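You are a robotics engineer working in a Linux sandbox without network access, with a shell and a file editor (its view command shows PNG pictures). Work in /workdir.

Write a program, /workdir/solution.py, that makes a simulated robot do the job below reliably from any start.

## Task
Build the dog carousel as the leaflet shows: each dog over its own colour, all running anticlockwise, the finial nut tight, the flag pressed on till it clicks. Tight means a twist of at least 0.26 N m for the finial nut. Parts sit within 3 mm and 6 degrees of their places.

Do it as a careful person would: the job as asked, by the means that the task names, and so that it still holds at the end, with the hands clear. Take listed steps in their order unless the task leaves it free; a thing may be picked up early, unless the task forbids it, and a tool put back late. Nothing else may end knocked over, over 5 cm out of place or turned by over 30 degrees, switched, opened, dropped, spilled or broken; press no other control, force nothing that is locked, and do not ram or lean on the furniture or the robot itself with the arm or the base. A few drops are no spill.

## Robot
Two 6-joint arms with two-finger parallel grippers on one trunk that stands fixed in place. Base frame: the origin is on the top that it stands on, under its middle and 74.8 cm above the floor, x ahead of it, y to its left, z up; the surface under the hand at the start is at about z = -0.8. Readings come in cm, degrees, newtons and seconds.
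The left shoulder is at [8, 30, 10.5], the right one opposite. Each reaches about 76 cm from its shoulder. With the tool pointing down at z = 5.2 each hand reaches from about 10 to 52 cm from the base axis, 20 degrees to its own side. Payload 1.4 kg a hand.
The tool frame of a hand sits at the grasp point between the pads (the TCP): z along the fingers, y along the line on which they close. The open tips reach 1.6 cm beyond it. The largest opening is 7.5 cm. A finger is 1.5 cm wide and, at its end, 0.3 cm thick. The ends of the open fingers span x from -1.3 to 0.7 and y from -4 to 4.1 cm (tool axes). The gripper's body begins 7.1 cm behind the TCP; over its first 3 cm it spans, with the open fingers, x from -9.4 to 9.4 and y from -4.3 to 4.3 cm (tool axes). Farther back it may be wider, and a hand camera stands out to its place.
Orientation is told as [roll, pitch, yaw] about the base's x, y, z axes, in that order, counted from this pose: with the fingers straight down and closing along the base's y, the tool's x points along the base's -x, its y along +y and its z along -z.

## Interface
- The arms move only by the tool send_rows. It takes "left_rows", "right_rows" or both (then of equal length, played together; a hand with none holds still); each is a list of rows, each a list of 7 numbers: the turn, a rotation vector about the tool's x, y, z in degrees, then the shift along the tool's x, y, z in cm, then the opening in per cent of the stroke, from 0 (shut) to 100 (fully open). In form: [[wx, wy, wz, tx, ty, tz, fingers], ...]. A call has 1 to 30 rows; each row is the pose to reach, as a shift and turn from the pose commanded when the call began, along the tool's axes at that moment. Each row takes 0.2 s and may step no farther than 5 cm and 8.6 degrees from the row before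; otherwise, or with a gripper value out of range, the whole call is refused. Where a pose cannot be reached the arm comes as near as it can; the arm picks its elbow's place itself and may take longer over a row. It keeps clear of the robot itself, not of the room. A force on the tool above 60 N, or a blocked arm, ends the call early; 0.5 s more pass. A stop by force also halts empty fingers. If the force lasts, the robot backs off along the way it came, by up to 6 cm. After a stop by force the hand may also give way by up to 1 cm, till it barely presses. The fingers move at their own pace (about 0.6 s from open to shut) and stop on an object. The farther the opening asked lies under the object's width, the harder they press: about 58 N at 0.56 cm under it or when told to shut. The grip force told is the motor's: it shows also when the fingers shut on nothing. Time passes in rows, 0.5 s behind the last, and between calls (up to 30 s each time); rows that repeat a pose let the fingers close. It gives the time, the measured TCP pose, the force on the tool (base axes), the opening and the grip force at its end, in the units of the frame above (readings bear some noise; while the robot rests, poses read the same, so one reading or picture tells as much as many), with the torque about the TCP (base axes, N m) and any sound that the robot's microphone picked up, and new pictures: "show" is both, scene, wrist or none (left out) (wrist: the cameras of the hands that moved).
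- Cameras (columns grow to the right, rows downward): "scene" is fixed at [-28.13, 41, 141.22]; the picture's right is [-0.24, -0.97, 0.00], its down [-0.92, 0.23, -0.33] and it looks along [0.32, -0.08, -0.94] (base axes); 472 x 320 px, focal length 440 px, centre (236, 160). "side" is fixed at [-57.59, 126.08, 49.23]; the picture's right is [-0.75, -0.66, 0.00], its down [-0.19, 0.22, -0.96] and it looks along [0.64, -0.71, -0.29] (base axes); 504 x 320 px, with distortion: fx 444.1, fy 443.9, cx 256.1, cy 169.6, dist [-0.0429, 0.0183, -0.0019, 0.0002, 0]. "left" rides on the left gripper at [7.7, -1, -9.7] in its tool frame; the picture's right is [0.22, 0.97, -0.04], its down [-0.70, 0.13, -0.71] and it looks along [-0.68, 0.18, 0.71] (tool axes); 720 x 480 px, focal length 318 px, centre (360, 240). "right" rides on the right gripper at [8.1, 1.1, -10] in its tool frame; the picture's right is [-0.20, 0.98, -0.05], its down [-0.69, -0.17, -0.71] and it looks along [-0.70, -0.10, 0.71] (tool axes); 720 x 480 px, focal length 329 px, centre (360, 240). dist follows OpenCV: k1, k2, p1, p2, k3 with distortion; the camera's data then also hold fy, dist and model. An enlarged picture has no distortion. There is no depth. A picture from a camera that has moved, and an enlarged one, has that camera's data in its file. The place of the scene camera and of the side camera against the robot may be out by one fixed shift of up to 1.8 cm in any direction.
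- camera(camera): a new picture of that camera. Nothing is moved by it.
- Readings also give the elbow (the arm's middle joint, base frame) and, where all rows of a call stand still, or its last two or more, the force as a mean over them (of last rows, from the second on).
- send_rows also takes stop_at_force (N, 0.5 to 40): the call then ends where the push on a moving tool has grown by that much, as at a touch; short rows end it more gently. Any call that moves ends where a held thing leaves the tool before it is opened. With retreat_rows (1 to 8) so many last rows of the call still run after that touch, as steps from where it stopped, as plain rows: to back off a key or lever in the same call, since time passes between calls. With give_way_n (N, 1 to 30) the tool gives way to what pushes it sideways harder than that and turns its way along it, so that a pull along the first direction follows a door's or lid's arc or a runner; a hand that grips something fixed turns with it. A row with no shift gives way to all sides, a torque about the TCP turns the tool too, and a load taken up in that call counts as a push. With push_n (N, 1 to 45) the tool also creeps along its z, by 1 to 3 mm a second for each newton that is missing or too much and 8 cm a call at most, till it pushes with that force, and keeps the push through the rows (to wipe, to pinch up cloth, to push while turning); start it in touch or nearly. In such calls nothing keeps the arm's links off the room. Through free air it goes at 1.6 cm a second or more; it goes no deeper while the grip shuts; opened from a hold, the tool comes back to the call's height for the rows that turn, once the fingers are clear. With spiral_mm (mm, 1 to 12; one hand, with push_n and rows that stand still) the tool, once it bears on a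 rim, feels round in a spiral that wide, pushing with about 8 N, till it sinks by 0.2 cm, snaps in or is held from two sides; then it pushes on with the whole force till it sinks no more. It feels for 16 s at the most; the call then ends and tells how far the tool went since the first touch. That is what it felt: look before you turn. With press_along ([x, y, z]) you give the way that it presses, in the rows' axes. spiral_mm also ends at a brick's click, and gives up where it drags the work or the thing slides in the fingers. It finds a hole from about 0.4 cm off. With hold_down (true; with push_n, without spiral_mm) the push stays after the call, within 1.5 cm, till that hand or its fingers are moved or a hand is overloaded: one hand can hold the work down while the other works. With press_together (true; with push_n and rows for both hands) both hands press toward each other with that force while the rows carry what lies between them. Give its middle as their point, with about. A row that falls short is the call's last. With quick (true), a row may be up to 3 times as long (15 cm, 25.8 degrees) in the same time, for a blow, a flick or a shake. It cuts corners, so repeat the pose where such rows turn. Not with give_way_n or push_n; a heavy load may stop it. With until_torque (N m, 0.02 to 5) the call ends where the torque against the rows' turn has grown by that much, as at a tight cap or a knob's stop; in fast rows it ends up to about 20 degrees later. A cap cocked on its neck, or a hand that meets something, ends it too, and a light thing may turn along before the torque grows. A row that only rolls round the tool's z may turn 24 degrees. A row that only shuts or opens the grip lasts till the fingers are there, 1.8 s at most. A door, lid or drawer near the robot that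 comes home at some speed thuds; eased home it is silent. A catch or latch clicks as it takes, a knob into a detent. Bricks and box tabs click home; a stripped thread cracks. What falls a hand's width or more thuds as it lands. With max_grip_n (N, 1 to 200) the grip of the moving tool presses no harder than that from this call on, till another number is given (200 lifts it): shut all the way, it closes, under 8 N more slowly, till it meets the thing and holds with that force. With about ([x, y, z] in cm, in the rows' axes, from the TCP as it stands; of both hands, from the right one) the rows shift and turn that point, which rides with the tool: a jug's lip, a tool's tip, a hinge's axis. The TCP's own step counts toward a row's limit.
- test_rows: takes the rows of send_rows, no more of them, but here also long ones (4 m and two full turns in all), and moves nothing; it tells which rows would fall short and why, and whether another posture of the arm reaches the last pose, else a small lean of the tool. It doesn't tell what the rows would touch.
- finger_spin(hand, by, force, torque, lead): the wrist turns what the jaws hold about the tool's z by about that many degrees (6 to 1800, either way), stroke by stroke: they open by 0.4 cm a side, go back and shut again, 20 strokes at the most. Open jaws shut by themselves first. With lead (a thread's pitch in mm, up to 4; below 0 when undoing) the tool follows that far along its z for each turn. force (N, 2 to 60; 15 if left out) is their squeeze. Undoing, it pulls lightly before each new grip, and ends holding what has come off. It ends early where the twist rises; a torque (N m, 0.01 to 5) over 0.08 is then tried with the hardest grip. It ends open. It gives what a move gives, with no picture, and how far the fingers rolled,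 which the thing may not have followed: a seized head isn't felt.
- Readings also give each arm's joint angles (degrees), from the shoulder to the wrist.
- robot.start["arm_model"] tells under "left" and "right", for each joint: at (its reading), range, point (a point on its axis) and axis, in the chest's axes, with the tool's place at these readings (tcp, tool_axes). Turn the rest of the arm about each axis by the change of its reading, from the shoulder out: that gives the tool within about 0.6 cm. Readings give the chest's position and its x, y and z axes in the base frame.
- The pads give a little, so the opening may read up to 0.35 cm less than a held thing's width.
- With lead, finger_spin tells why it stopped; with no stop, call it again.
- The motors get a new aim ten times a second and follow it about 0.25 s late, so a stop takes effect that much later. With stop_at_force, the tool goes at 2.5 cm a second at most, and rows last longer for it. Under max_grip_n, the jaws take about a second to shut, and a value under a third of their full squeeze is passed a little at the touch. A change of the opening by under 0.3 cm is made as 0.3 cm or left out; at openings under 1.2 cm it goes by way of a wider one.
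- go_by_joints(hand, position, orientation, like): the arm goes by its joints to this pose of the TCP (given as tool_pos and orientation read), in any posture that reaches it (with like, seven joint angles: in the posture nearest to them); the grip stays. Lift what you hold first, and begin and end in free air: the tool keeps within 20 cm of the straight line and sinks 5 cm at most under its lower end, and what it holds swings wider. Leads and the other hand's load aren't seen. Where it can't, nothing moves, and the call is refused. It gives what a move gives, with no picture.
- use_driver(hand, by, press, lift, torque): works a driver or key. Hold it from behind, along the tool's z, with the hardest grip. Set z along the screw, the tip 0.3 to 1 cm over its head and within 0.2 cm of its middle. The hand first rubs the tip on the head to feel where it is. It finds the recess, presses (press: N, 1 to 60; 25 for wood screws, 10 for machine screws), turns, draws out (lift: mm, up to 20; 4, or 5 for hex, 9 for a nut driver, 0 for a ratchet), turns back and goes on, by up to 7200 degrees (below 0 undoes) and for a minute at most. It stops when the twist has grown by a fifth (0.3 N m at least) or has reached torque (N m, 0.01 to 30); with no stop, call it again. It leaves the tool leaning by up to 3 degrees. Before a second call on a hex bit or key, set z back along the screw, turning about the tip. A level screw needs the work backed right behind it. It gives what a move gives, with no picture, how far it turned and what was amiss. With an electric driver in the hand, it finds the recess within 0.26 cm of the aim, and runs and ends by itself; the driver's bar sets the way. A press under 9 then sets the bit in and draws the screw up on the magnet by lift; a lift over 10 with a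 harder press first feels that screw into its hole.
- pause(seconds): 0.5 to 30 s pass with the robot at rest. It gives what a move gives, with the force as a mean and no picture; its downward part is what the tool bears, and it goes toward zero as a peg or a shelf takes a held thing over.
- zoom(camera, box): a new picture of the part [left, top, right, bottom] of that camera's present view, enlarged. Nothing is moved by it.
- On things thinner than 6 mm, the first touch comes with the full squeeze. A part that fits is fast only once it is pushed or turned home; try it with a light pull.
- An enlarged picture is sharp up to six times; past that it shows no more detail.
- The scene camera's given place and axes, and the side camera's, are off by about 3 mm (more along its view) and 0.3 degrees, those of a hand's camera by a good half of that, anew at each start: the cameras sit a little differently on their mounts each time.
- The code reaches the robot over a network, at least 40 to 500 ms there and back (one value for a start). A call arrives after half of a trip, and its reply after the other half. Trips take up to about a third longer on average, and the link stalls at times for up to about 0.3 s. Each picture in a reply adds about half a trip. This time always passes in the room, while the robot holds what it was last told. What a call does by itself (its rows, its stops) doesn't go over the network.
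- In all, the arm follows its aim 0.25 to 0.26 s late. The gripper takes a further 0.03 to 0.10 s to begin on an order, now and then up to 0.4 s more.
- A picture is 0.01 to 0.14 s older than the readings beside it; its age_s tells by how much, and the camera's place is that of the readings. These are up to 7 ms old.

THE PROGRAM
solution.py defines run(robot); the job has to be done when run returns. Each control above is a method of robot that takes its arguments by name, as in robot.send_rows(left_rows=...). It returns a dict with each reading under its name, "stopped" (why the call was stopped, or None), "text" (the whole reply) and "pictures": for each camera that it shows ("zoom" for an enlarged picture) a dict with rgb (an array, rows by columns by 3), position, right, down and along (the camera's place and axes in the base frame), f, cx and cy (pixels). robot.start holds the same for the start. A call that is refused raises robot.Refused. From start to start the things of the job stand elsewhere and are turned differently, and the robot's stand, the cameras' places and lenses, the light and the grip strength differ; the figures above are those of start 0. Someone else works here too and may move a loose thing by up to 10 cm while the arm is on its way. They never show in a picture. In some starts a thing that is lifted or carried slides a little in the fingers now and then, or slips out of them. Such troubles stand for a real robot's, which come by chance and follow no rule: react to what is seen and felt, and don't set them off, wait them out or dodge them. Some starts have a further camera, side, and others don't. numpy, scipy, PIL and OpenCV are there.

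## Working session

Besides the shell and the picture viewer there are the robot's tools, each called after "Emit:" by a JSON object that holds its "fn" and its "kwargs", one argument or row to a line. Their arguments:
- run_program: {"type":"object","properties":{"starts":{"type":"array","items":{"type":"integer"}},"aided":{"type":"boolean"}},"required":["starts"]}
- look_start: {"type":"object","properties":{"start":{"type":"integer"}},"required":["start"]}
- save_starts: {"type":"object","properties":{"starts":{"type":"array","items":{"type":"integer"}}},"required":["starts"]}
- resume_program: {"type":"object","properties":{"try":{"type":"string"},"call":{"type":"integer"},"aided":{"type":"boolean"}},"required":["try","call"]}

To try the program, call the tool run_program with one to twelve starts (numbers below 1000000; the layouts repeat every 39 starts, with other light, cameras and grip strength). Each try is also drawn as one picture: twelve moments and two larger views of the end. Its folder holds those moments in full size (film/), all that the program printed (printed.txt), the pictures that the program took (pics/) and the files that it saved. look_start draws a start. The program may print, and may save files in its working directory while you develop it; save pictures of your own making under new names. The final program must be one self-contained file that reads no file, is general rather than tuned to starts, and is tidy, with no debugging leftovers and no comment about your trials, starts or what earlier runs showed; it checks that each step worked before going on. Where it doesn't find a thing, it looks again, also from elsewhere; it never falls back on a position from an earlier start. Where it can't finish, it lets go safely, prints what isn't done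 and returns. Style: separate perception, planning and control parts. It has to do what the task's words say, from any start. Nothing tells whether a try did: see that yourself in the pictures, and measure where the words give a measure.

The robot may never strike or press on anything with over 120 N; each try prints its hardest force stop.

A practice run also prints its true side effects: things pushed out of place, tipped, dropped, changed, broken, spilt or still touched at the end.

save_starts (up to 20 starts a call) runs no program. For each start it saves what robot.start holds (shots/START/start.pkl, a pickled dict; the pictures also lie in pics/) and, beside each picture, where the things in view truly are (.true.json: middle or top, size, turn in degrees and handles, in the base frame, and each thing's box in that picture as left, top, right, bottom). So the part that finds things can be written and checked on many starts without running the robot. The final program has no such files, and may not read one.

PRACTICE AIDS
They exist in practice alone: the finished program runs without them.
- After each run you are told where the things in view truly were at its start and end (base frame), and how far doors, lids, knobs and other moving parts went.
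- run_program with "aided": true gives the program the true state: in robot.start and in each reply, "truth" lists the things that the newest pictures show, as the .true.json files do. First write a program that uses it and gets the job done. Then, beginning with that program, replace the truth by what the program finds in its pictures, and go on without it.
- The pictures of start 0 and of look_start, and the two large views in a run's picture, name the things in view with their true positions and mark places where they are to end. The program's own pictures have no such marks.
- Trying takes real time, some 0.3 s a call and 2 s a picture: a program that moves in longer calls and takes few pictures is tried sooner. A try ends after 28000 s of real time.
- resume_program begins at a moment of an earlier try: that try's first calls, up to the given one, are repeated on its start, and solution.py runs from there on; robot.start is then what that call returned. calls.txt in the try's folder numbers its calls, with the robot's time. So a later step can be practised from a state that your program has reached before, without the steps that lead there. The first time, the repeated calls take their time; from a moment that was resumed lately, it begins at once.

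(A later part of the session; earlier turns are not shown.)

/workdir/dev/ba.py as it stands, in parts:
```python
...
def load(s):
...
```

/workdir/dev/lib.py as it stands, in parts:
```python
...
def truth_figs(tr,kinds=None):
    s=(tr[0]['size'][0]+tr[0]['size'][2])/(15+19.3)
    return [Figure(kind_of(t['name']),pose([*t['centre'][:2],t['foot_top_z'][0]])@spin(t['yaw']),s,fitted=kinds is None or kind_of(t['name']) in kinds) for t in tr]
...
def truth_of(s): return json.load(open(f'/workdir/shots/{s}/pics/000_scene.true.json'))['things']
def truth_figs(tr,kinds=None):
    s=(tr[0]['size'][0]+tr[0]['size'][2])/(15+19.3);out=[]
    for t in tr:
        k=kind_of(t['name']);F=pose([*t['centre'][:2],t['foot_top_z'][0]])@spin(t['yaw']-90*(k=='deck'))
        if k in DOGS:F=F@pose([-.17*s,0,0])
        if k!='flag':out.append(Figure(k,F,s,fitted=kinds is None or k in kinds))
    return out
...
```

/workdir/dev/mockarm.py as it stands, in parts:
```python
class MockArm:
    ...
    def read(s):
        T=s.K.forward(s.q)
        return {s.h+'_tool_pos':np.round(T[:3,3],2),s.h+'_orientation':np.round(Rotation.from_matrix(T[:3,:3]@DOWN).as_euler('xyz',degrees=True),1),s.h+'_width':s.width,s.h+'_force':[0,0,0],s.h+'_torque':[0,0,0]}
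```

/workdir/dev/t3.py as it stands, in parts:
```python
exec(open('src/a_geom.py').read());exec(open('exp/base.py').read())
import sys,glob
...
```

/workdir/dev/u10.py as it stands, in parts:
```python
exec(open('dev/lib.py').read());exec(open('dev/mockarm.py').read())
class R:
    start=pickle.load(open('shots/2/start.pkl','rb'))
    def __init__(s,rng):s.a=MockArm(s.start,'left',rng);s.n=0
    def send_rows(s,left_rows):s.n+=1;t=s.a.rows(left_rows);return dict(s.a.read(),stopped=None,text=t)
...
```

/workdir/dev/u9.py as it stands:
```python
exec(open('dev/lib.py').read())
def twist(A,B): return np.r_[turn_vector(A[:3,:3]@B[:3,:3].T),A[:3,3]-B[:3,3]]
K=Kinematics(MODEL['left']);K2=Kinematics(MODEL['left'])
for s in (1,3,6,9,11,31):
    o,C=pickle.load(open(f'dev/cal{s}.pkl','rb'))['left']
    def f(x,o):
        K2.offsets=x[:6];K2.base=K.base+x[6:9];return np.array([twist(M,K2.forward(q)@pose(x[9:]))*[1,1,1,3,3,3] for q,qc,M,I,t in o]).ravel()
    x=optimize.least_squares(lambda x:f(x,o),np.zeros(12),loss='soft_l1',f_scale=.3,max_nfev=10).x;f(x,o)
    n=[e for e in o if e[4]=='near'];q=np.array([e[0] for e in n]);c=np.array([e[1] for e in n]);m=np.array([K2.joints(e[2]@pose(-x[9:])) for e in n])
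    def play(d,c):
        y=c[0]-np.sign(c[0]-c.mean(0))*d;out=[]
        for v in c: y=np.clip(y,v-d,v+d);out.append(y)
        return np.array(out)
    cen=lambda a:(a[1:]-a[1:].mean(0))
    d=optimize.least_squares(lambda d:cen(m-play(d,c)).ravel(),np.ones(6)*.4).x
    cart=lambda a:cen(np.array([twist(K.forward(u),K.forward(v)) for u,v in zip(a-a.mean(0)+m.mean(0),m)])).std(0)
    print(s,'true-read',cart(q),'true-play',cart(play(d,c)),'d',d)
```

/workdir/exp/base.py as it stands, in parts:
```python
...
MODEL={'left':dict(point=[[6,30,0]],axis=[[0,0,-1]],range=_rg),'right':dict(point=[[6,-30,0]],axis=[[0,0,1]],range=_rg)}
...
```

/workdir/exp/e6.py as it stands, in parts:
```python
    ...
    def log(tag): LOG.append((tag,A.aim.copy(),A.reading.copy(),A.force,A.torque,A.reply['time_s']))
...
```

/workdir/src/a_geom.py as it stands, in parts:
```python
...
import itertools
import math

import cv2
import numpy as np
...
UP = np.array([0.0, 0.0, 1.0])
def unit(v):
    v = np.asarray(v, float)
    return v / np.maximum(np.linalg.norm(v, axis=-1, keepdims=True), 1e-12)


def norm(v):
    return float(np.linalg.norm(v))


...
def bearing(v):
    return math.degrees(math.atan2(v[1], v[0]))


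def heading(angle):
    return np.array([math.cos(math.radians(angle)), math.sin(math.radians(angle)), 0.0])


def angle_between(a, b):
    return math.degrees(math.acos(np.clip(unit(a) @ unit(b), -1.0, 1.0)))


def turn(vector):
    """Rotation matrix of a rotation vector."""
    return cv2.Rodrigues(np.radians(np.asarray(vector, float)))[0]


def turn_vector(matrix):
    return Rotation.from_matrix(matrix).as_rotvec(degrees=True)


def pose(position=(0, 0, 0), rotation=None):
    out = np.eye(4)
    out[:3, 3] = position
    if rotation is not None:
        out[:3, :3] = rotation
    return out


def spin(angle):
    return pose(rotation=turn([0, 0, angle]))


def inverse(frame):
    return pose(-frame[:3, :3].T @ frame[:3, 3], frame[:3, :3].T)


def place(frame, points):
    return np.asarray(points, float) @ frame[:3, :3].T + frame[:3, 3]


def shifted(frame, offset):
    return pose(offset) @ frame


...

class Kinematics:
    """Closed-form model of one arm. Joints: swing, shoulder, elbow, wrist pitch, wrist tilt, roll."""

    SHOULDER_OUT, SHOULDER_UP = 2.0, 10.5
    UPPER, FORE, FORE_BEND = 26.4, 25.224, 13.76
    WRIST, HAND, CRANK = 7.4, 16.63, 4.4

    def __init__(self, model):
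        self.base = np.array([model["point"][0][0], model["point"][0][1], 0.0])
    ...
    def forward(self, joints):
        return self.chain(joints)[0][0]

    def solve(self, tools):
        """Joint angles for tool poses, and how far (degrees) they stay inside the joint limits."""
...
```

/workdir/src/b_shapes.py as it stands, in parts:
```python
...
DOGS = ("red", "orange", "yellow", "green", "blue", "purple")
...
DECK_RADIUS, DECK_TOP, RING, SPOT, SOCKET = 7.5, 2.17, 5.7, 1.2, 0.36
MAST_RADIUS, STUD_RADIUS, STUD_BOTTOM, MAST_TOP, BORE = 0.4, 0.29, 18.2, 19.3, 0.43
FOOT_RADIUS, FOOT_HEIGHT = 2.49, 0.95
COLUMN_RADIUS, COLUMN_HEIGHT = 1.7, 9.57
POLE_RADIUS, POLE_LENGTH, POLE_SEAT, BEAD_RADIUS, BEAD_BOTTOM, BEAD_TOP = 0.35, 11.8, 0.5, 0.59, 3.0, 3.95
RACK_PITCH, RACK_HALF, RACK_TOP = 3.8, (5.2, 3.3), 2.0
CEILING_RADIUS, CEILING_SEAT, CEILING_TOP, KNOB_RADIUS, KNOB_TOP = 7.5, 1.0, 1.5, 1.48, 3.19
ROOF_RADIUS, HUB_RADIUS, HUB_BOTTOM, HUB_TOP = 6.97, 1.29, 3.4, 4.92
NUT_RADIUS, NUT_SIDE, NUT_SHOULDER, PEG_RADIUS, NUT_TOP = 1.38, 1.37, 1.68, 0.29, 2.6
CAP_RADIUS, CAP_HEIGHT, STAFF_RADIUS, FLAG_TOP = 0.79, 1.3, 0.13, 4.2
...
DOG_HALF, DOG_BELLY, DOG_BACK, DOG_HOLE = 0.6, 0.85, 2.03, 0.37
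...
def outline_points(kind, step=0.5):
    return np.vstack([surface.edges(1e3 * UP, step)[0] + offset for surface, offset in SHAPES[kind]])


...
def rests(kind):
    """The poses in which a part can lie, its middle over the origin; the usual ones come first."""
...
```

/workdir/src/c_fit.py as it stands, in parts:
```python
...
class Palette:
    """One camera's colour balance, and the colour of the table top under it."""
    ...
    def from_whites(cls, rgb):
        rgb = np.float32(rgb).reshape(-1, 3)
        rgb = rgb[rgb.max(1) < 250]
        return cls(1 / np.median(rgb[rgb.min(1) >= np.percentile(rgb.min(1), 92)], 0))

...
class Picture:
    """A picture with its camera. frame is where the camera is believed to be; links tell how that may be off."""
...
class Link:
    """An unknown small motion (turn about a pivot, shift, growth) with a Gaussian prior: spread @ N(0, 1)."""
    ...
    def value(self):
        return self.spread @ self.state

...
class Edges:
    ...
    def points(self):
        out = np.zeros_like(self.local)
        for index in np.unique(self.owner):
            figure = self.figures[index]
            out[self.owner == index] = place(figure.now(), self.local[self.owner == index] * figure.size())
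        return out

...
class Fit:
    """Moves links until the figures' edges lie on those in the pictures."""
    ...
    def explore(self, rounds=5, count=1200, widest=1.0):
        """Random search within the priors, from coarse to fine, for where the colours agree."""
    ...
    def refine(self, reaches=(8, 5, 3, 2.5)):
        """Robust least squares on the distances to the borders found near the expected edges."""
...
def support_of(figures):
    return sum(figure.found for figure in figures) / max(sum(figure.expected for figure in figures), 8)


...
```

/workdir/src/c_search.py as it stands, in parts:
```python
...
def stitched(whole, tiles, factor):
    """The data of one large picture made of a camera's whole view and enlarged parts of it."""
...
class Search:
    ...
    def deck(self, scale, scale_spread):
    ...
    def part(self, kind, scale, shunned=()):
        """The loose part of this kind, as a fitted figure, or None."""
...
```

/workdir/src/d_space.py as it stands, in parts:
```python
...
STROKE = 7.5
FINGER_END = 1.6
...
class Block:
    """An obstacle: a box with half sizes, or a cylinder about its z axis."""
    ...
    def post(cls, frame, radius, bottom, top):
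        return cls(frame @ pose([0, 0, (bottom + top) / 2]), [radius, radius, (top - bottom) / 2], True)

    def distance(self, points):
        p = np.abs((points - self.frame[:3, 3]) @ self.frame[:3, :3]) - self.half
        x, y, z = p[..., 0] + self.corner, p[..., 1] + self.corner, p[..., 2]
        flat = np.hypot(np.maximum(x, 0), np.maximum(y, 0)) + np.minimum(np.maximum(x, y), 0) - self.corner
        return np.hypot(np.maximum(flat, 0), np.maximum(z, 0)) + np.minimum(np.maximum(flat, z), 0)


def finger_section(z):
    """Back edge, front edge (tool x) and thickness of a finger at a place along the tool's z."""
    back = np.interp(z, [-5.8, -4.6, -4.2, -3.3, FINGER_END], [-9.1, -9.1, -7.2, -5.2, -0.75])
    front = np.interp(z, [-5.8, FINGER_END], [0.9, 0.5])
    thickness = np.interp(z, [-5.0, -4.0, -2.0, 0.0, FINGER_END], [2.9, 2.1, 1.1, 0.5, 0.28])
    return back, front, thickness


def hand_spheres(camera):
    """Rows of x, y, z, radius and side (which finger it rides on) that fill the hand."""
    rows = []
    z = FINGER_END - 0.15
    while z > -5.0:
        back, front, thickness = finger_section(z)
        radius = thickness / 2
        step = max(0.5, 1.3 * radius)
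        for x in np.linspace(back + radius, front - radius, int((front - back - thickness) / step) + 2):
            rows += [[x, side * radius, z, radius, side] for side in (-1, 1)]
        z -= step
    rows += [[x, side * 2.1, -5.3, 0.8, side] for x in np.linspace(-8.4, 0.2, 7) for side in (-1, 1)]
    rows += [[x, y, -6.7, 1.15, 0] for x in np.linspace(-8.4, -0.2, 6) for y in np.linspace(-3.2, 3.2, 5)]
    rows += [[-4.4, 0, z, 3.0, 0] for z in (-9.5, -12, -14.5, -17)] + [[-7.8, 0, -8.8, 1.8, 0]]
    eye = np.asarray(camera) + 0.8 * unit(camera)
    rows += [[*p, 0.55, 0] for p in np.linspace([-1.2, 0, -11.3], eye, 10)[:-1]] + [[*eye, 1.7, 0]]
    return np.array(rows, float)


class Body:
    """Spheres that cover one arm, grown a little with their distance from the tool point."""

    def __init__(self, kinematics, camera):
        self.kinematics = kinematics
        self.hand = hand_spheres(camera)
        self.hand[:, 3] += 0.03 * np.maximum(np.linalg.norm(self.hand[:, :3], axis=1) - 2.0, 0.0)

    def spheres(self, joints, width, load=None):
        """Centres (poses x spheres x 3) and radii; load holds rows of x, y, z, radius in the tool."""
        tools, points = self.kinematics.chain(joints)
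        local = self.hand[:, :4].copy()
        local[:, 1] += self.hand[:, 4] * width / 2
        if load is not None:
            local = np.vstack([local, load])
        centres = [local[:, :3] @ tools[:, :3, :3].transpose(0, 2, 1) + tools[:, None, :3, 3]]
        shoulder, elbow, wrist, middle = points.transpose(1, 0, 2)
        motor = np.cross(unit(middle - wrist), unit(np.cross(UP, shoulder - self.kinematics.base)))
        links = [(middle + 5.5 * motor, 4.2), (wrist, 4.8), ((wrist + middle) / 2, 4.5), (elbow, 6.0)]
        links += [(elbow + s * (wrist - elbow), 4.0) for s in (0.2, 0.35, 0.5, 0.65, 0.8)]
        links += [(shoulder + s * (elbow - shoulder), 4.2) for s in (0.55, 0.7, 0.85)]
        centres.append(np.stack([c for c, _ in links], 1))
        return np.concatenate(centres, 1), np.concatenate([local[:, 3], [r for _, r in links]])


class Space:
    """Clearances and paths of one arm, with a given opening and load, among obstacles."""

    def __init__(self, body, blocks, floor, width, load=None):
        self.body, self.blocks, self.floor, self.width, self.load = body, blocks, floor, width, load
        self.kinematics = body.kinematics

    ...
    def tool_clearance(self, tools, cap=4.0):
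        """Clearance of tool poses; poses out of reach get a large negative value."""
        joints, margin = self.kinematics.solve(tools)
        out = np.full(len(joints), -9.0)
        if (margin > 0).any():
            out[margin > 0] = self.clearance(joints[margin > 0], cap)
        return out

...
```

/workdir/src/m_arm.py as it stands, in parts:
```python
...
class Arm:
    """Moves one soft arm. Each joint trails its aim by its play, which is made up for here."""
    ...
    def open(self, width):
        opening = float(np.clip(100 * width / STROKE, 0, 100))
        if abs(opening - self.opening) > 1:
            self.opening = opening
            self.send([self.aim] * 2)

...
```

```bash
cd /workdir && python3 - <<'E'
s=open('src/d_space.py').read()
s=s.replace('''        return np.hypot(np.maximum(flat, 0), np.maximum(z, 0)) + np.minimum(np.maximum(flat, z), 0)
''','''        return np.hypot(np.maximum(flat, 0), np.maximum(z, 0)) + np.minimum(np.maximum(flat, z), 0)

    def spheres(self):
        """Rows of x, y, z and radius along its outside."""
        radius = self.half.min()
        inner, step = self.half - radius, max(1.4 * radius, 0.8)
        x, y, z = (np.linspace(-h, h, int(math.ceil(2 * h / step)) + 1) for h in inner)
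        flat = itertools.product(x, y)
        if self.corner:
            flat = [inner[0] * heading(a)[:2] for a in np.linspace(0, 360, int(4 * inner[0]) + 1, endpoint=False)]
        return np.insert(place(self.frame, [[*p, h] for p in flat for h in z]), 3, radius, axis=1)


@functools.cache
def solids(kind, scale):
    """Blocks that stand in for a part, in its own frame."""
    cone = [(np.interp(z + 0.15, [0, HUB_BOTTOM], [ROOF_RADIUS, HUB_RADIUS]), z, z + 0.5) for z in np.arange(0, 3, 0.5)]
    posts = {
        "deck": [(DECK_RADIUS, 0, DECK_TOP), (MAST_RADIUS, DECK_TOP, MAST_TOP)],
        "foot": [(FOOT_RADIUS, 0, FOOT_HEIGHT)],
        "column": [(COLUMN_RADIUS, 0, COLUMN_HEIGHT)],
        "pole": [(POLE_RADIUS, 0, POLE_LENGTH), (BEAD_RADIUS, BEAD_BOTTOM, BEAD_TOP)],
        "ceiling": [(CEILING_RADIUS, 0, CEILING_TOP), (KNOB_RADIUS, CEILING_TOP, KNOB_TOP)],
        "roof": cone + [(HUB_RADIUS, 3, HUB_TOP)],
        "nut": [(NUT_RADIUS, 0, NUT_SIDE), (PEG_RADIUS, NUT_SIDE, NUT_TOP)],
        "flag": [(CAP_RADIUS, 0, CAP_HEIGHT), (STAFF_RADIUS, CAP_HEIGHT, FLAG_TOP)],
    }
    boxes = {
        "rack": [((0, 0, RACK_TOP / 2), (*RACK_HALF, RACK_TOP / 2))],
        "flag": [((1.2, 0, 3.45), (1.1, 0.1, 0.35))],
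        **dict.fromkeys(DOGS, [((-0.05, 0, 1.02), (1.7, DOG_HALF, 1.02)), ((1.8, 0, 2.5), (0.8, DOG_HALF, 0.5)),
                               ((-2.0, 0, 2.25), (0.27, DOG_HALF, 0.42))]),
    }
    return ([Block.post(np.eye(4), *(scale * np.array(post))) for post in posts.get(kind, [])]
            + [Block(pose(scale * np.array(middle)), scale * np.array(half)) for middle, half in boxes.get(kind, [])])


def blocks_of(kind, frame, scale):
    return [Block(frame @ block.frame, block.half, block.corner > 0) for block in solids(kind, scale)]


def spheres_of(kind, frame, scale):
    return np.vstack([block.spheres() for block in blocks_of(kind, frame, scale)])


class Clutter:
    """Unknown low things on the table, from a mask of what is not bare in a plan view."""

    def __init__(self, plan, mask, table):
        self.plan = plan
        self.apart = ndimage.distance_transform_edt(~mask) * plan.cell
        self.top = table + np.minimum(2.5 + 2 * plan.cell * ndimage.distance_transform_edt(mask), 8.0)
        self.extent = np.array([*(np.array(mask.shape) * plan.cell / 2), 4.0])
        self.frame = pose(np.append(plan.low, table) + self.extent)

    def distance(self, points):
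        cells = np.clip(((points[..., :2] - self.plan.low) / self.plan.cell + 0.5).astype(int), 0,
                        np.array(self.plan.shape) - 1)
        x, y = cells[..., 0], cells[..., 1]
        return np.hypot(self.apart[x, y], np.maximum(points[..., 2] - self.top[x, y], 0))
''')
s=s.replace('''        self.hand[:, 3] += 0.03 * np.maximum(np.linalg.norm(self.hand[:, :3], axis=1) - 2.0, 0.0)
''','''        growth = 0.03 * np.maximum(np.linalg.norm(self.hand[:, :3], axis=1) - 2.0, 0.0)
        self.hand[:, 3] += growth
        self.hand[:, 1] += growth * self.hand[:, 4]
''')
s=s.replace('''        return np.concatenate(centres, 1), np.concatenate([local[:, 3], [r for _, r in links]])
''','''        return np.concatenate(centres, 1), np.concatenate([local[:, 3], [r for _, r in links]])

    def blocks(self, joints):
        """The arm as an obstacle to the other one."""
        (centres,), radii = self.spheres(joints, 0.0)
        tool = self.kinematics.forward(joints)
        return ([Block.post(pose(c), r + 0.5, -r - 0.5, r + 0.5) for c, r in zip(centres[-13:], radii[-13:])]
                + [Block(tool @ pose([-4.3, 0, -8]), [5.7, 6.0, 10.0])])
''')
open('src/d_space.py','w').write(s)
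s=open('src/a_geom.py').read()
s=s.replace("import math\n","import math\nfrom dataclasses import dataclass\n")
s=s.replace('''class Kinematics:''','''def swing_onto(a, b):
    """The rotation vector that takes one direction to another by the shortest way."""
    return unit(np.cross(a, b)) * angle_between(a, b)


def levelled(frame, z):
    return pose([*frame[:2, 3], z], turn(swing_onto(frame[:3, 2], UP)) @ frame[:3, :3])


def twist(a, b):
    """Turn and shift that lead from pose b to pose a."""
    return np.concatenate([turn_vector(a[:3, :3] @ b[:3, :3].T), a[:3, 3] - b[:3, 3]])


class Kinematics:''')
open('src/a_geom.py','w').write(s)
E
cat > src/e_world.py <<'E'


# ======================================================================================
# Planning: what is known about the work
# ======================================================================================

POLE_FOOT = DECK_TOP - 1.5
CEILING_LEVEL = DECK_TOP + FOOT_HEIGHT + COLUMN_HEIGHT - CEILING_SEAT
NUT_LEVEL = CEILING_LEVEL + CEILING_TOP + HUB_TOP
LEVELS = {  # height over the deck's underside when seated, and when just meeting its pin or hole
    "foot": (DECK_TOP, MAST_TOP), "column": (DECK_TOP + FOOT_HEIGHT, MAST_TOP), "pole": (POLE_FOOT, DECK_TOP),
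    "ceiling": (CEILING_LEVEL, MAST_TOP), "roof": (CEILING_LEVEL + CEILING_TOP, MAST_TOP),
    "nut": (NUT_LEVEL, MAST_TOP), "flag": (NUT_LEVEL + NUT_SHOULDER, NUT_LEVEL + NUT_TOP),
    **dict.fromkeys(DOGS, (POLE_FOOT + BEAD_TOP - DOG_BELLY, POLE_FOOT + POLE_LENGTH - DOG_BELLY)),
}
ORDER = ("foot", "column", *["pole"] * 6, "blue", "green", "yellow", "orange", "red", "purple",
         "ceiling", "roof", "nut", "flag")


@dataclass(eq=False)
class Part:
    """A thing of the kit. frame is relative to parent (deck, rack, arm or nothing), and None while unknown."""
    kind: str
    frame: np.ndarray = None
    parent: object = None
    slot: int = None

    def where(self):
        return self.frame if self.parent is None else self.parent.where() @ self.frame

    def put(self, frame, parent=None):
        self.frame, self.parent = frame if parent is None else inverse(parent.where()) @ frame, parent


class World:
    def __init__(self, table):
        self.table, self.scale = table, 0.97
        self.deck, self.rack = Part("deck"), Part("rack")
        self.parts = [Part(kind) for kind in ORDER]
        self.fixtures, self.clutter, self.area = [], [], None

    def things(self, without=None):
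        """Everything with a known place that no hand holds."""
        return [part for part in [self.deck, self.rack] + self.parts if part.frame is not None
                and part is not without and (part.parent is None or part.parent in (self.deck, self.rack))
                and (without is None or part.parent is not without)]

    def built(self, kind=None):
        return [part for part in self.parts if part.parent is self.deck and kind in (None, part.kind)]

    def blocks(self, without=None):
        return self.fixtures + [block for part in self.things(without)
                                for block in blocks_of(part.kind, part.where(), self.scale)]

    def seat(self, kind, slot=None):
        """Where a part belongs; dogs look anticlockwise."""
        frame = pose(UP * LEVELS[kind][0] * self.scale)
        if kind in DOGS or kind == "pole":
            slot = DOGS.index(kind) if kind in DOGS else slot
            frame = spin(60 * slot) @ pose([RING * self.scale, 0, 0]) @ spin(90) @ frame
        return self.deck.where() @ frame

    def stroke(self, kind):
        """How far a part goes down from meeting its pin or hole to its seat."""
        return (LEVELS[kind][1] - LEVELS[kind][0]) * self.scale
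E
cat > src/f_plan.py <<'E'


# ======================================================================================
# Planning: how to take a part and where to bring it
# ======================================================================================

PAD = np.array([-0.2, 0.0, 1.1])
FINGER_TIPS = np.array([[0.45, 0, FINGER_END], [-0.75, 0, FINGER_END]])
PINCHES = {  # axis of the part along which the fingers close, the point between them, width, cost
    "foot": [(1, (0, 0, 0.5), 2 * FOOT_RADIUS, 0)],
    "column": [(1, (0, 0, z), 2 * COLUMN_RADIUS, cost) for z, cost in ((5.5, 0), (7.8, 0.5))],
    "pole": [(1, (0, 0, z), 2 * POLE_RADIUS, cost) for z, cost in ((8.2, 0), (10.2, 0.4))],
    "ceiling": [(1, (0, 0, CEILING_TOP + 0.85), 2 * KNOB_RADIUS, 0)],
    "roof": [(1, (0, 0, HUB_BOTTOM + 0.7), 2 * HUB_RADIUS, 0)],
    "nut": [(1, (0, 0, 0.8), 2 * NUT_RADIUS, 0)],
    "flag": [(1, (0, 0, 0.85), 2 * CAP_RADIUS, 0)],
    "deck": [(1, (0, 0, z), 2 * MAST_RADIUS, cost) for z, cost in ((14.5, 0), (16.5, 0.3))],
    **dict.fromkeys(DOGS, [(1, (0, 0, 1.3), 2 * DOG_HALF, 0), (1, (0.9, 0, 1.3), 2 * DOG_HALF, 0.5),
                           (1, (-0.9, 0, 1.3), 2 * DOG_HALF, 0.5), (0, (-0.08, 0, 1.1), 3.4, 2.0),
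                           (0, (0.17, 0, 2.2), 4.88, 2.5)]),
}
OPEN_BY, LOOSEN_BY = 1.7, 0.9
APPROACH, LIFT, HOVER = 4.0, 3.5, 1.8


@dataclass
class Grip:
    """A way to hold a part (its pose in the tool), with the tool poses that take it so."""
    hold: np.ndarray
    width: float
    cost: float
    tools: np.ndarray


@dataclass
class Move:
    """An arm takes a part with grip at tool and lets it go at a height of drop over target."""
    arm: object
    grip: Grip
    tool: np.ndarray
    cost: float
    target: np.ndarray = None
    drop: float = 0.0
    final: bool = True


def likenesses(kind, frame):
    """The poses that stand for the same place of a part."""
    if kind in DOGS:
        return [frame]
    if abs(frame[2, 2]) > 0.95:
        return [frame @ spin(angle) for angle in range(0, 360, 15)]
    return [frame @ spin(bearing(frame[2, :2]))]


def grips(kind, frame, scale):
    floor = place(frame, outline_points(kind) * scale)[:, 2].min()
    frames = np.array(likenesses(kind, frame))
    for axis, point, width, cost in PINCHES[kind]:
        closing, point = frames[0][:3, axis], place(frames[0], np.array(point) * scale)
        if abs(closing[2]) > 0.35:
            continue
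        for y, lean in itertools.product([closing, -closing][:1 + (len(frames) == 1)], np.arange(-32, 50, 6)):
            x = unit(np.cross(UP, y))
            tool = pose(point, turn(-lean * y) @ np.stack([x, y, np.cross(x, y)], 1)) @ pose(-PAD)
            tool = shifted(tool, UP * max(max(floor + 0.12, point[2] - 0.6) - place(tool, FINGER_TIPS)[:, 2].min(), 0))
            hold = inverse(tool) @ frames[0]
            dislike = (0.03 * abs(lean - 4) if kind == "pole" else 0.012 * abs(lean - 12)) + 0.06 * max(lean - 30, 0)
            yield Grip(hold, width * scale, cost + dislike, frames @ inverse(hold))


def backed(tool, distance):
    """Tool poses drawn back, mostly along their own axis."""
    return shifted(tool @ pose([0, 0, -0.7 * distance]), 0.35 * distance * UP)


def strain(kinematics, tools):
    """How awkward tool poses are for an arm; infinite where it cannot take them."""
    joints, margin = kinematics.solve(tools)
    tilt = np.abs(joints[:, 4] - 90)
    cost = (0.1 * np.maximum(8 - margin, 0) + 0.03 * np.maximum(tilt - 25, 0) + 0.004 * np.abs(joints[:, 5])
            + 0.04 * np.maximum(50 - joints[:, 2], 0) + 0.04 * np.maximum(joints[:, 2] - 135, 0))
    return np.where((margin > 2.5) & (tilt < 62) & (joints[:, 2] > 28), cost, np.inf)


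def cramp(clearance, least=0.25):
    return np.where(clearance > least, 2.0 * np.maximum(1.3 - clearance, 0) ** 2, np.inf)


class Planner:
    def __init__(self, world, arms):
        self.world, self.arms = world, arms

    def stands(self):
        """The robot's own fixed parts."""
        bases = [arm.kinematics.base * [1, 1, 0] + self.world.table * UP for arm in self.arms]
        middle = pose(np.mean(bases, 0) - [6, 0, 0])
        return ([Block.post(middle, 6.5, 0, 4), Block.post(middle, 4.0, 0, 100)]
                + [block for base in bases for block in (Block(pose(base), [4.5, 11, 2.0]), Block.post(pose(base), 5.5, 0, 11))])

    def space(self, arm, width, without=None, load=None, more=(), below=0.0):
        blocks = self.stands() + self.world.blocks(without) + list(more)
        return Space(arm.body, blocks, self.world.table - below, min(width, STROKE), load)

    def takings(self, part, frame, arms=None):
        """For each arm and grip the best way to take the part from a pose, the cheapest first."""
        world, moves = self.world, []
        own = blocks_of(part.kind, frame, world.scale)
        for grip, arm in itertools.product(grips(part.kind, frame, world.scale), arms or self.arms):
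            stages = [grip.tools, backed(grip.tools, APPROACH), shifted(grip.tools, LIFT * UP)]
            cost = np.max([strain(arm.kinematics, tools) for tools in stages], 0)
            able = np.flatnonzero(np.isfinite(cost))
            wide = min(grip.width + OPEN_BY, STROKE)
            able = able[Space(arm.body, own, world.table, wide).tool_clearance(grip.tools[able], 0.1) > 0.03]
            if not len(able) or Space(arm.body, own, -np.inf, grip.width).tool_clearance(grip.tools[able[0]], 0.1) < -0.2:
                continue
            space = self.space(arm, wide, part, below=1.0)
            room = np.min([space.tool_clearance(tools[able], 1.3) for tools in stages + [backed(grip.tools, 2)]], 0)
            mess = Space(arm.body, world.clutter, -np.inf, wide).tool_clearance(grip.tools[able], 1.0)
            cost = cost[able] + cramp(room) + 1.5 * (1 - mess) + grip.cost
            if np.isfinite(cost.min()):
                moves.append(Move(arm, grip, grip.tools[able[cost.argmin()]], float(cost.min())))
        return sorted(moves, key=lambda move: move.cost)

    def seating(self, part, move, seat):
        """The move completed by the best way down to the seat, or None."""
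        arm, stroke = move.arm, self.world.stroke(part.kind)
        heights = np.linspace(stroke + HOVER, 0, int((stroke + HOVER) / 0.7) + 2)
        targets = np.array(likenesses(part.kind, seat))
        tools = targets @ inverse(move.grip.hold)
        cost = np.maximum(*(strain(arm.kinematics, shifted(tools, h * UP)) for h in (max(heights[0], 4.0), stroke / 2)))
        best, space = None, self.space(arm, move.grip.width + LOOSEN_BY, part)
        for k in np.argsort(cost)[:8]:
            if cost[k] + move.cost >= (best.cost if best else np.inf):
                break
            room = np.minimum.accumulate(space.tool_clearance([shifted(tools[k], h * UP) for h in heights], 1.3))
            total = move.cost + cost[k] + cramp(room, 0.3) + (0.35 if part.kind in DOGS else 0.12) * heights
            total[heights > max(stroke - 2.5, 0)] = np.inf
            if total.min() < (best.cost if best else np.inf):
                best = Move(arm, move.grip, move.tool, float(total.min()), targets[k], float(heights[total.argmin()]))
        return best

    def direct(self, part, takings, seat):
        best = None
        for taking in takings:
            if best and taking.cost > best.cost - 0.1 * best.drop:
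                break
            move = self.seating(part, taking, seat)
            if move and (best is None or move.cost < best.cost):
                best = move
        return best

    def laying(self, part, move, frame):
        """The move completed by setting the part down on the table, or None."""
        targets = likenesses(part.kind, frame)
        if part.kind in DOGS and abs(move.grip.hold[1, 0]) > 0.7:
            targets = [shifted(frame @ pose(rotation=turn([tilt, 0, 0])), 0.025 * abs(tilt) * UP) for tilt in (0, -8, 8, -15, 15)]
        tools = np.array(targets) @ inverse(move.grip.hold)
        space = self.space(move.arm, move.grip.width + LOOSEN_BY, part, more=self.world.clutter, below=0.3)
        stages = [tools, shifted(tools, (LIFT + 1) * UP)]
        cost = np.max([strain(move.arm.kinematics, t) + cramp(space.tool_clearance(t, 1.3)) for t in stages], 0)
        cost += 2 * (np.array(targets)[:, 2, 3] - frame[2, 3])
        if np.isfinite(cost.min()):
            return Move(move.arm, move.grip, move.tool, move.cost + cost.min(), targets[cost.argmin()], final=False)
        return None

    def free_spots(self, part, count):
        """Separate places for the part among the kit's other parts, the handiest first."""
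        world = self.world
        low, high = world.area.min(0), world.area.max(0)
        spots = np.array([[x, y, world.table + 0.7] for x in np.arange(low[0], high[0], 1.5)
                          for y in np.arange(low[1], high[1], 1.5)
                          if cv2.pointPolygonTest(world.area, (float(x), float(y)), False) > 0])
        room = np.min([block.distance(spots) for block in self.stands() + world.blocks(part) + world.clutter], 0)
        room -= np.linalg.norm(outline_points(part.kind)[:, :2], axis=1).max() * world.scale
        main = min(self.arms, key=lambda arm: norm(world.deck.where()[:3, 3] - arm.kinematics.base))
        reach = np.linalg.norm(spots - main.kinematics.base, axis=1)
        cost = (0.05 * np.linalg.norm(spots - part.where()[:3, 3], axis=1) + 0.2 * np.maximum(np.abs(reach - 32) - 7, 0)
                - 0.5 * np.minimum(room, 4.5) + np.where(room > 0.8, 0, np.inf))
        while count and np.isfinite(cost.min()):
            spot, count = spots[cost.argmin()], count - 1
            cost[np.linalg.norm(spots - spot, axis=1) < 5] = np.inf
            yield pose([*spot[:2], world.table])

    def relay(self, part, takings, seat):
        """A move that sets the part down so that it can be taken to its seat, or at least stands it up."""
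        best, least, tried = None, np.inf, 0
        yaws = [bearing(seat[:3, 0]) + a for a in (0, 60, -60, 120, -120, 180)] if part.kind in DOGS else [0]
        for spot in self.free_spots(part, 10):
            for frame in (spot @ spin(yaw) for yaw in yaws):
                move = next(filter(None, (self.laying(part, taking, frame) for taking in takings)), None)
                if move:
                    onward = self.direct(part, self.takings(part, frame), seat)
                    cost = move.cost + (onward.cost if onward else 50)
                    best, least = (move, cost) if cost < least else (best, least)
                    tried += 4 if onward else 1
                    if tried >= 12:
                        return best
        return best

    def move(self, part, seat):
        takings = self.takings(part, part.where())
        return self.direct(part, takings, seat) or self.relay(part, takings, seat)
E
cat > dev/u11.py <<'E'
exec(open('dev/lib.py').read())
class R: start=pickle.load(open('shots/2/start.pkl','rb'))
A=Arm(R,'left');B=Arm(R,'right')
for off in(-5,0):
 A.kinematics.offsets[3]=off
 for r in(22,26,30,36,42,48):
  for yaw in(0,30):
    W=World(-.3);W.scale=1.0;P=Planner(W,[A,B]);W.deck.put(pose([6+r,30,W.table])@spin(yaw));msg=f'off{off} r{r} y{yaw}:';t0=time.time();slots=[0,1,5,2,4,3]
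    for p in W.parts:
        if p.kind=='pole':p.slot=slots.pop(0)
        seat=W.seat(p.kind,p.slot);F=pose([12,62,W.table])
        fr=[F@spin(a)@(rests('flag')[0] if p.kind=='flag' else np.eye(4)) for a in((80,170,260) if p.kind in DOGS+('flag',) else (0,))]
        T=sorted([t for f in fr for t in P.takings(p,f,[A])],key=lambda m:m.cost);m=P.direct(p,T,seat)
        if m is None: msg+=f' {p.kind[:3].upper()}!'
        elif p.kind!='pole' or p.slot==0:
            h=m.grip.hold;msg+=f' {p.kind[:3]} {math.degrees(math.atan2(-h[0,2],-h[2,2])):.0f}{"N" if p.kind in DOGS and m.grip.width>2 else ""}/{m.drop:.0f}/{m.cost:.1f}'
        p.put(seat,W.deck)
    print(msg,'%.0fs'%(time.time()-t0))
E
export OMP_NUM_THREADS=1; python3 dev/u11.py
```

```text
off-5 r22 y0: foo 28/11/1.6 col 34/5/1.5 pol 4/0/0.2 blu 16/3/1.8 GRE! yel 16/3/1.8 ora 16/3/1.9 red 10N/5/4.2 pur 16/3/1.9 cei 28/1/0.6 roo 34/0/0.6 nut 28/0/1.2 fla 64/0/2.5 11s
off-5 r22 y30: foo 28/11/1.6 col 34/5/1.5 pol 4/0/0.1 blu 16/3/1.8 gre 22/3/2.3 yel 22/3/2.3 ora 16/3/1.8 red 22/3/2.2 pur 22/3/2.2 cei 28/1/0.6 roo 34/0/0.6 nut 28/0/1.2 fla 64/0/2.5 10s
off-5 r26 y0: foo 28/11/1.6 col 34/5/1.2 pol 10/0/0.3 blu 16/3/1.8 gre 28N/4/4.8 yel 16/3/1.8 ora 16/3/1.9 red 16N/5/4.2 pur 16/3/1.9 cei 28/1/0.3 roo 34/0/0.5 nut 28/0/1.0 fla 64/0/2.5 10s
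off-5 r26 y30: foo 28/11/1.6 col 34/5/1.2 pol 10/0/0.2 blu 16/3/1.8 gre 22/3/2.0 yel 22/3/2.0 ora 16/3/1.8 red 22/3/2.1 pur 22/3/2.1 cei 28/1/0.3 roo 34/0/0.5 nut 28/0/1.0 fla 64/0/2.5 10s
off-5 r30 y0: foo 28/11/1.6 col 34/5/1.1 pol 10/0/0.3 blu 16/3/1.8 gre 34N/1/4.3 yel 16/3/1.8 ora 16/3/1.9 red 16N/5/4.2 pur 16/3/1.9 cei 28/1/0.3 roo 28/0/0.5 nut 28/0/1.0 fla 64/0/2.5 10s
off-5 r30 y30: foo 28/11/1.6 col 34/5/1.1 pol 10/0/0.2 blu 16/3/1.8 gre 16/3/2.0 yel 16/3/2.0 ora 16/3/1.8 red 22/3/2.2 pur 22/3/2.2 cei 28/1/0.3 roo 28/0/0.5 nut 28/0/1.0 fla 64/0/2.5 10s
off-5 r36 y0: foo 28/11/1.6 col 34/5/1.1 pol 16/0/0.6 blu 16/3/1.8 gre 34N/1/4.3 yel 16/3/1.8 ora 16/3/1.9 red 16N/5/4.4 pur 16/3/1.9 cei 28/1/0.3 roo 34/0/0.5 nut 28/0/1.0 fla 70/0/2.4 10s
off-5 r36 y30: foo 28/11/1.6 col 34/5/1.1 pol 16/0/0.5 blu 16/3/1.8 gre 16/3/2.0 yel 16/3/2.0 ora 16/3/1.8 red 28/3/2.5 pur 28/3/2.5 cei 28/1/0.3 roo 34/0/0.5 nut 28/0/1.0 fla 70/0/2.4 10s
off-5 r42 y0: foo 28/11/1.6 col 34/5/1.3 pol 22/0/1.2 blu 16/3/1.8 gre 34N/1/4.3 yel 16/3/1.8 ora 22/3/2.0 red 22N/5/4.8 pur 22/3/2.0 cei 28/1/0.6 roo 34/0/0.5 nut 28/0/1.2 fla 82/0/2.2 10s
off-5 r42 y30: foo 28/11/1.6 col 34/5/1.3 pol 22/0/1.4 blu 16/3/1.8 gre 22/3/2.0 yel 22/3/2.0 ora 16/3/1.8 red 40/5/4.6 pur 40/5/4.6 cei 28/1/0.6 roo 34/0/0.5 nut 28/0/1.2 fla 82/0/2.2 10s
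off-5 r48 y0: foo 34/10/2.0 col 40/4/2.0 pol -32/0/5.1 blu 22/3/1.9 gre 34N/1/4.3 yel 22/3/1.9 ora 34/4/3.0 RED! pur 34/4/3.0 cei 34/1/1.2 roo 40/0/1.2 nut 34/0/1.8 fla 88/0/1.9 9s
off-5 r48 y30: foo 34/10/2.0 col 40/4/2.0 pol 40/0/3.4 blu 28/3/1.9 gre 28/3/2.1 yel 28/3/2.1 ora 28/3/1.9 RED! PUR! cei 34/1/1.2 roo 40/0/1.2 nut 34/0/1.8 fla 88/0/1.9 10s
off0 r22 y0: foo 22/11/1.5 col 34/5/1.1 pol 4/0/0.1 blu 16/3/1.8 GRE! yel 16/3/1.8 ora 16/3/1.9 red 16/3/2.5 pur 16/3/1.9 cei 28/1/0.3 roo 28/0/0.4 nut 28/0/1.0 fla 64/0/2.5 11s
off0 r22 y30: foo 22/11/1.5 col 34/5/1.1 pol 4/0/0.0 blu 16/3/1.8 gre 16/3/1.9 yel 16/3/1.9 ora 16/3/1.8 red 16/3/2.0 pur 16/3/2.0 cei 28/1/0.3 roo 28/0/0.4 nut 28/0/1.0 fla 64/0/2.5 11s
off0 r26 y0: foo 22/11/1.5 col 28/5/1.0 pol 4/0/0.1 blu 16/3/1.8 gre 10/3/2.8 yel 16/3/1.8 ora 16/3/1.9 red 16/3/2.6 pur 16/3/1.9 cei 28/1/0.3 roo 28/0/0.2 nut 22/0/1.0 fla 64/0/2.5 11s
off0 r26 y30: foo 22/11/1.5 col 28/5/1.0 pol 4/0/0.0 blu 16/3/1.8 gre 16/3/1.9 yel 16/3/1.9 ora 16/3/1.8 red 16/3/2.0 pur 16/3/2.0 cei 28/1/0.3 roo 28/0/0.2 nut 22/0/1.0 fla 64/0/2.5 11s
off0 r30 y0: foo 22/11/1.5 col 28/5/0.9 pol 4/0/0.2 blu 16/3/1.8 gre 16/3/2.5 yel 16/3/1.8 ora 16/3/1.9 red 10N/5/4.2 pur 16/3/1.9 cei 22/1/0.3 roo 28/0/0.2 nut 22/0/1.0 fla 64/0/2.5 10s
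off0 r30 y30: foo 22/11/1.5 col 28/5/0.9 pol 4/0/0.0 blu 16/3/1.8 gre 16/3/2.0 yel 16/3/2.0 ora 16/3/1.8 red 16/3/2.0 pur 16/3/2.0 cei 22/1/0.3 roo 28/0/0.2 nut 22/0/1.0 fla 64/0/2.5 10s
off0 r36 y0: foo 22/11/1.5 col 28/5/1.0 pol 10/0/0.4 blu 16/3/1.8 gre 16/3/2.5 yel 16/3/1.8 ora 16/3/1.9 red 16N/5/4.2 pur 16/3/1.9 cei 28/1/0.3 roo 28/0/0.2 nut 28/0/1.0 fla 70/0/2.4 10s
off0 r36 y30: foo 22/11/1.5 col 28/5/1.0 pol 10/0/0.2 blu 16/3/1.8 gre 16/3/2.0 yel 16/3/2.0 ora 16/3/1.8 red 22/3/2.2 pur 22/3/2.2 cei 28/1/0.3 roo 28/0/0.2 nut 28/0/1.0 fla 70/0/2.4 10s
off0 r42 y0: foo 28/11/1.6 col 34/5/1.1 pol 22/0/1.2 blu 16/3/1.8 gre 34N/1/4.3 yel 16/3/1.8 ora 22/3/2.0 red 22N/5/4.7 pur 22/3/2.0 cei 28/1/0.3 roo 34/0/0.5 nut 28/0/1.0 fla 82/0/2.2 10s
off0 r42 y30: foo 28/11/1.6 col 34/5/1.1 pol 16/0/0.9 blu 16/3/1.8 gre 16/3/2.0 yel 16/3/2.0 ora 16/3/1.8 red 34/3/3.8 pur 34/3/3.8 cei 28/1/0.3 roo 34/0/0.5 nut 28/0/1.0 fla 82/0/2.2 10s
off0 r48 y0: foo 34/10/2.0 col 40/4/2.0 pol -32/0/4.5 blu 22/3/1.9 gre 34N/1/4.3 yel 22/3/1.9 ora 34/4/3.0 RED! pur 34/4/3.0 cei 34/1/1.1 roo 40/0/1.2 nut 34/0/1.8 fla 88/0/1.9 10s
off0 r48 y30: foo 34/10/2.0 col 40/4/2.0 pol -32/0/3.0 blu 28/3/1.9 gre 22/3/2.1 yel 22/3/2.1 ora 28/3/1.9 RED! PUR! cei 34/1/1.1 roo 40/0/1.2 nut 34/0/1.8 fla 88/0/1.9 10s
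```

```bash
cd /workdir && export OMP_NUM_THREADS=1 && cat >> dev/u9.py <<'E'
    for j in(0,4,5):
        f1=optimize.least_squares(lambda d:cen(m[:,j]-play(d[0],q[:,j])),[.1]);f2=optimize.least_squares(lambda d:cen(m[:,j]-q[:,j]+d[0]*(c-q)[:,j]),[.1])
        print('   ',j,'none %.3f play %.2f %.3f elastic %.2f %.3f'%(cen(m-q)[:,j].std(),f1.x[0],f1.fun.std(),f2.x[0],f2.fun.std()),end='')
    print()
E
python3 dev/u9.py | grep none; cat > dev/u12.py <<'E'
exec(open('dev/lib.py').read())
for run,s in [(13,x) for x in(1,3,6,9,11,31)]+[(12,x) for x in(0,4,44,70,119,55,25)]:
    L=pickle.load(open(f'runs/0{run}_start{s}/log.pkl','rb'));T=truth_figs(truth_of(s))
    sc=[e['r']['pictures']['scene'] for e in L if e['tag']=='scene'][0];pal=Palette.from_whites(sc['rgb'])
    lk=Link(T[0].frame[:3,3],[.3,.3,.3,1.2,1.2,1.5]);p=Picture(stitched(sc,[e['r']['pictures']['zoom'] for e in L if e['tag']=='tile'],3),pal,links=[lk])
    for f in T:f.fitted=f.kind!='pole'
    Fit([p],T).explore().refine();print(s,lk.value(),'%.2f'%support_of(T),'table %.2f'%T[0].frame[2,3],sc['position'],sc['right'])
E
python3 dev/u12.py
```

```text
    0 none 0.121 play 0.12 0.033 elastic 0.53 0.075    4 none 0.062 play 0.05 0.038 elastic 0.12 0.034    5 none 0.062 play 0.05 0.049 elastic 0.13 0.044
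    0 none 0.139 play 0.14 0.031 elastic 0.55 0.052    4 none 0.048 play 0.03 0.038 elastic 0.06 0.039    5 none 0.044 play -0.00 0.044 elastic 0.04 0.042
    0 none 0.142 play 0.15 0.036 elastic 0.41 0.085    4 none 0.086 play 0.08 0.043 elastic 0.15 0.058    5 none 0.039 play 0.02 0.035 elastic 0.06 0.035
    0 none 0.156 play 0.16 0.025 elastic 0.43 0.095    4 none 0.051 play 0.06 0.019 elastic 0.12 0.027    5 none 0.057 play 0.06 0.037 elastic 0.15 0.039
    0 none 0.183 play 0.20 0.027 elastic 0.10 0.179    4 none 0.038 play 0.01 0.038 elastic 0.05 0.034    5 none 0.090 play 0.08 0.053 elastic 0.08 0.082
    0 none 0.163 play 0.16 0.033 elastic 0.43 0.042    4 none 0.086 play 0.08 0.025 elastic 0.21 0.031    5 none 0.032 play 0.03 0.019 elastic 0.07 0.024
1 [ 0.22  0.04  0.08 -0.81  0.55 -1.28  0.  ] 0.88 table -0.20 [  2.23  43.11 114.9 ] [-0.59 -0.81  0.  ]
3 [ 0.05  0.1   0.    0.29 -0.6  -1.01  0.  ] 0.91 table -0.40 [  3.66  14.18 116.38] [ 0.22 -0.98  0.  ]
6 [ 0.16  0.17 -0.04 -0.91  0.41 -0.66  0.  ] 0.90 table -0.80 [ 5.31 -7.93 93.91] [ 0.4  -0.92  0.  ]
9 [-0.14 -0.19 -0.07  0.46  0.92 -0.63  0.  ] 0.86 table -0.90 [ 28.49   1.9  109.52] [0.95 0.31 0.  ]
11 [ 0.02  0.13  0.06 -0.83 -1.02 -0.77  0.  ] 0.88 table -0.30 [10.97 15.76 95.3 ] [-0.29 -0.96  0.  ]
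31 [-0.23  0.15 -0.02 -0.15 -0.8  -1.06  0.  ] 0.88 table -0.30 [13.51 -8.05 97.01] [ 0.27 -0.96  0.  ]
0 [-0.3  -0.11 -0.06  1.05 -1.58 -1.13  0.  ] 0.79 table -0.80 [-28.13  41.   141.22] [-0.24 -0.97  0.  ]
4 [ 0.01 -0.13 -0.14  0.45 -0.6  -0.77  0.  ] 0.89 table -0.80 [  1.29  -8.9  103.17] [ 0.36 -0.93  0.  ]
44 [ 0.22 -0.23  0.07  1.05  0.45 -0.96  0.  ] 0.89 table -0.70 [  0.67 -17.77  96.79] [ 0.48 -0.88  0.  ]
70 [ 0.06 -0.14  0.11 -0.62 -0.14 -1.29  0.  ] 0.92 table -0.30 [-2.7  -4.62 93.43] [ 0.14 -0.99  0.  ]
119 [-0.1  -0.08 -0.16  0.72 -0.45 -1.14  0.  ] 0.86 table -0.90 [12.65 -7.03 95.35] [ 0.6 -0.8  0. ]
55 [-0.06  0.11 -0.01 -0.96 -0.52 -1.33  0.  ] 0.91 table -0.60 [ -2.37   0.57 103.34] [ 0.28 -0.96  0.  ]
25 [ 0.26 -0.22 -0.17 -0.03 -0.46 -0.18  0.  ] 0.87 table -0.10 [ 51.83  21.43 113.93] [0.7  0.71 0.  ]
```

```bash
cd /workdir && export OMP_NUM_THREADS=1 && cat > dev/u13.py <<'E'
exec(open('dev/lib.py').read())
K=Kinematics(MODEL['left']);rng=np.random.default_rng(0)
def jac(f,x):
    T=f(x);return T,np.stack([twist(f(x+1e-3*e),T)/1e-3 for e in np.eye(len(x))],1)
for n in(6,10,20):
  for sp in(0,1.):
    ks=[];E=[]
    for s in (1,3,6,9,11,31):
      o,C=pickle.load(open(f'dev/cal{s}.pkl','rb'))['left'];c=np.array(truth_of(s)[0]['centre'])*[1,1,0]
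      o=[(q-np.sign(q-o[i-1][0])*[.15,0,0,0,.05,.04],M,I) for i,(q,qc,M,I,t) in enumerate(o) if t=='look']
      def model(x,q):
        T=shifted(K.forward(q+x[:6])@pose(x[9:12]),x[6:9]);return shifted(T,x[12]/100*(place(T,C[:3,3])-c))
      for rep in range(4):
        x=np.zeros(13);P=np.diag([1,1,1,4,3,4.5,1.5,1,1,.17,.17,.17,sp])**2;N=np.diag([.2]*3+[.1]*3)**2;kt=rng.normal()*.5
        for i in rng.permutation(len(o))[:n]:
            q,M,I=o[i];M=shifted(M,kt/100*(place(M,C[:3,3])-c));W,J=jac(lambda x:model(x,q),x);R=np.linalg.inv(I+1e-3*np.eye(6))+N;G=P@J.T@np.linalg.inv(J@P@J.T+R);x=x+G@twist(M,W);P=P-G@J@P
        ks.append(x[12]-kt);E+=[twist(shifted(M,kt/100*(place(M,C[:3,3])-c)),model(x,q)) for q,M,I in o]
    print(n,sp,'k err %.2f±%.2f'%(np.mean(ks),np.std(ks)),'post %.2f'%P[12,12]**.5,1.48*np.median(np.abs(E),0),np.percentile(np.abs(E),95,0))
E
python3 dev/u13.py
```

```text
6 0 k err -0.17±0.47 post 0.00 [0.34 0.31 0.21 0.13 0.11 0.13] [0.69 0.77 0.49 0.38 0.28 0.37]
6 1.0 k err -0.02±0.52 post 0.30 [0.35 0.34 0.21 0.13 0.11 0.13] [0.7  0.77 0.49 0.39 0.31 0.37]
10 0 k err -0.20±0.34 post 0.00 [0.32 0.28 0.21 0.1  0.09 0.11] [0.73 0.71 0.47 0.29 0.26 0.35]
10 1.0 k err 0.00±0.46 post 0.28 [0.34 0.28 0.21 0.11 0.09 0.13] [0.69 0.72 0.49 0.36 0.24 0.36]
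20 0 k err 0.03±0.50 post 0.00 [0.32 0.29 0.21 0.1  0.09 0.12] [0.64 0.75 0.47 0.29 0.24 0.32]
20 1.0 k err -0.05±0.24 post 0.22 [0.32 0.28 0.2  0.1  0.08 0.11] [0.66 0.74 0.46 0.29 0.23 0.32]
```

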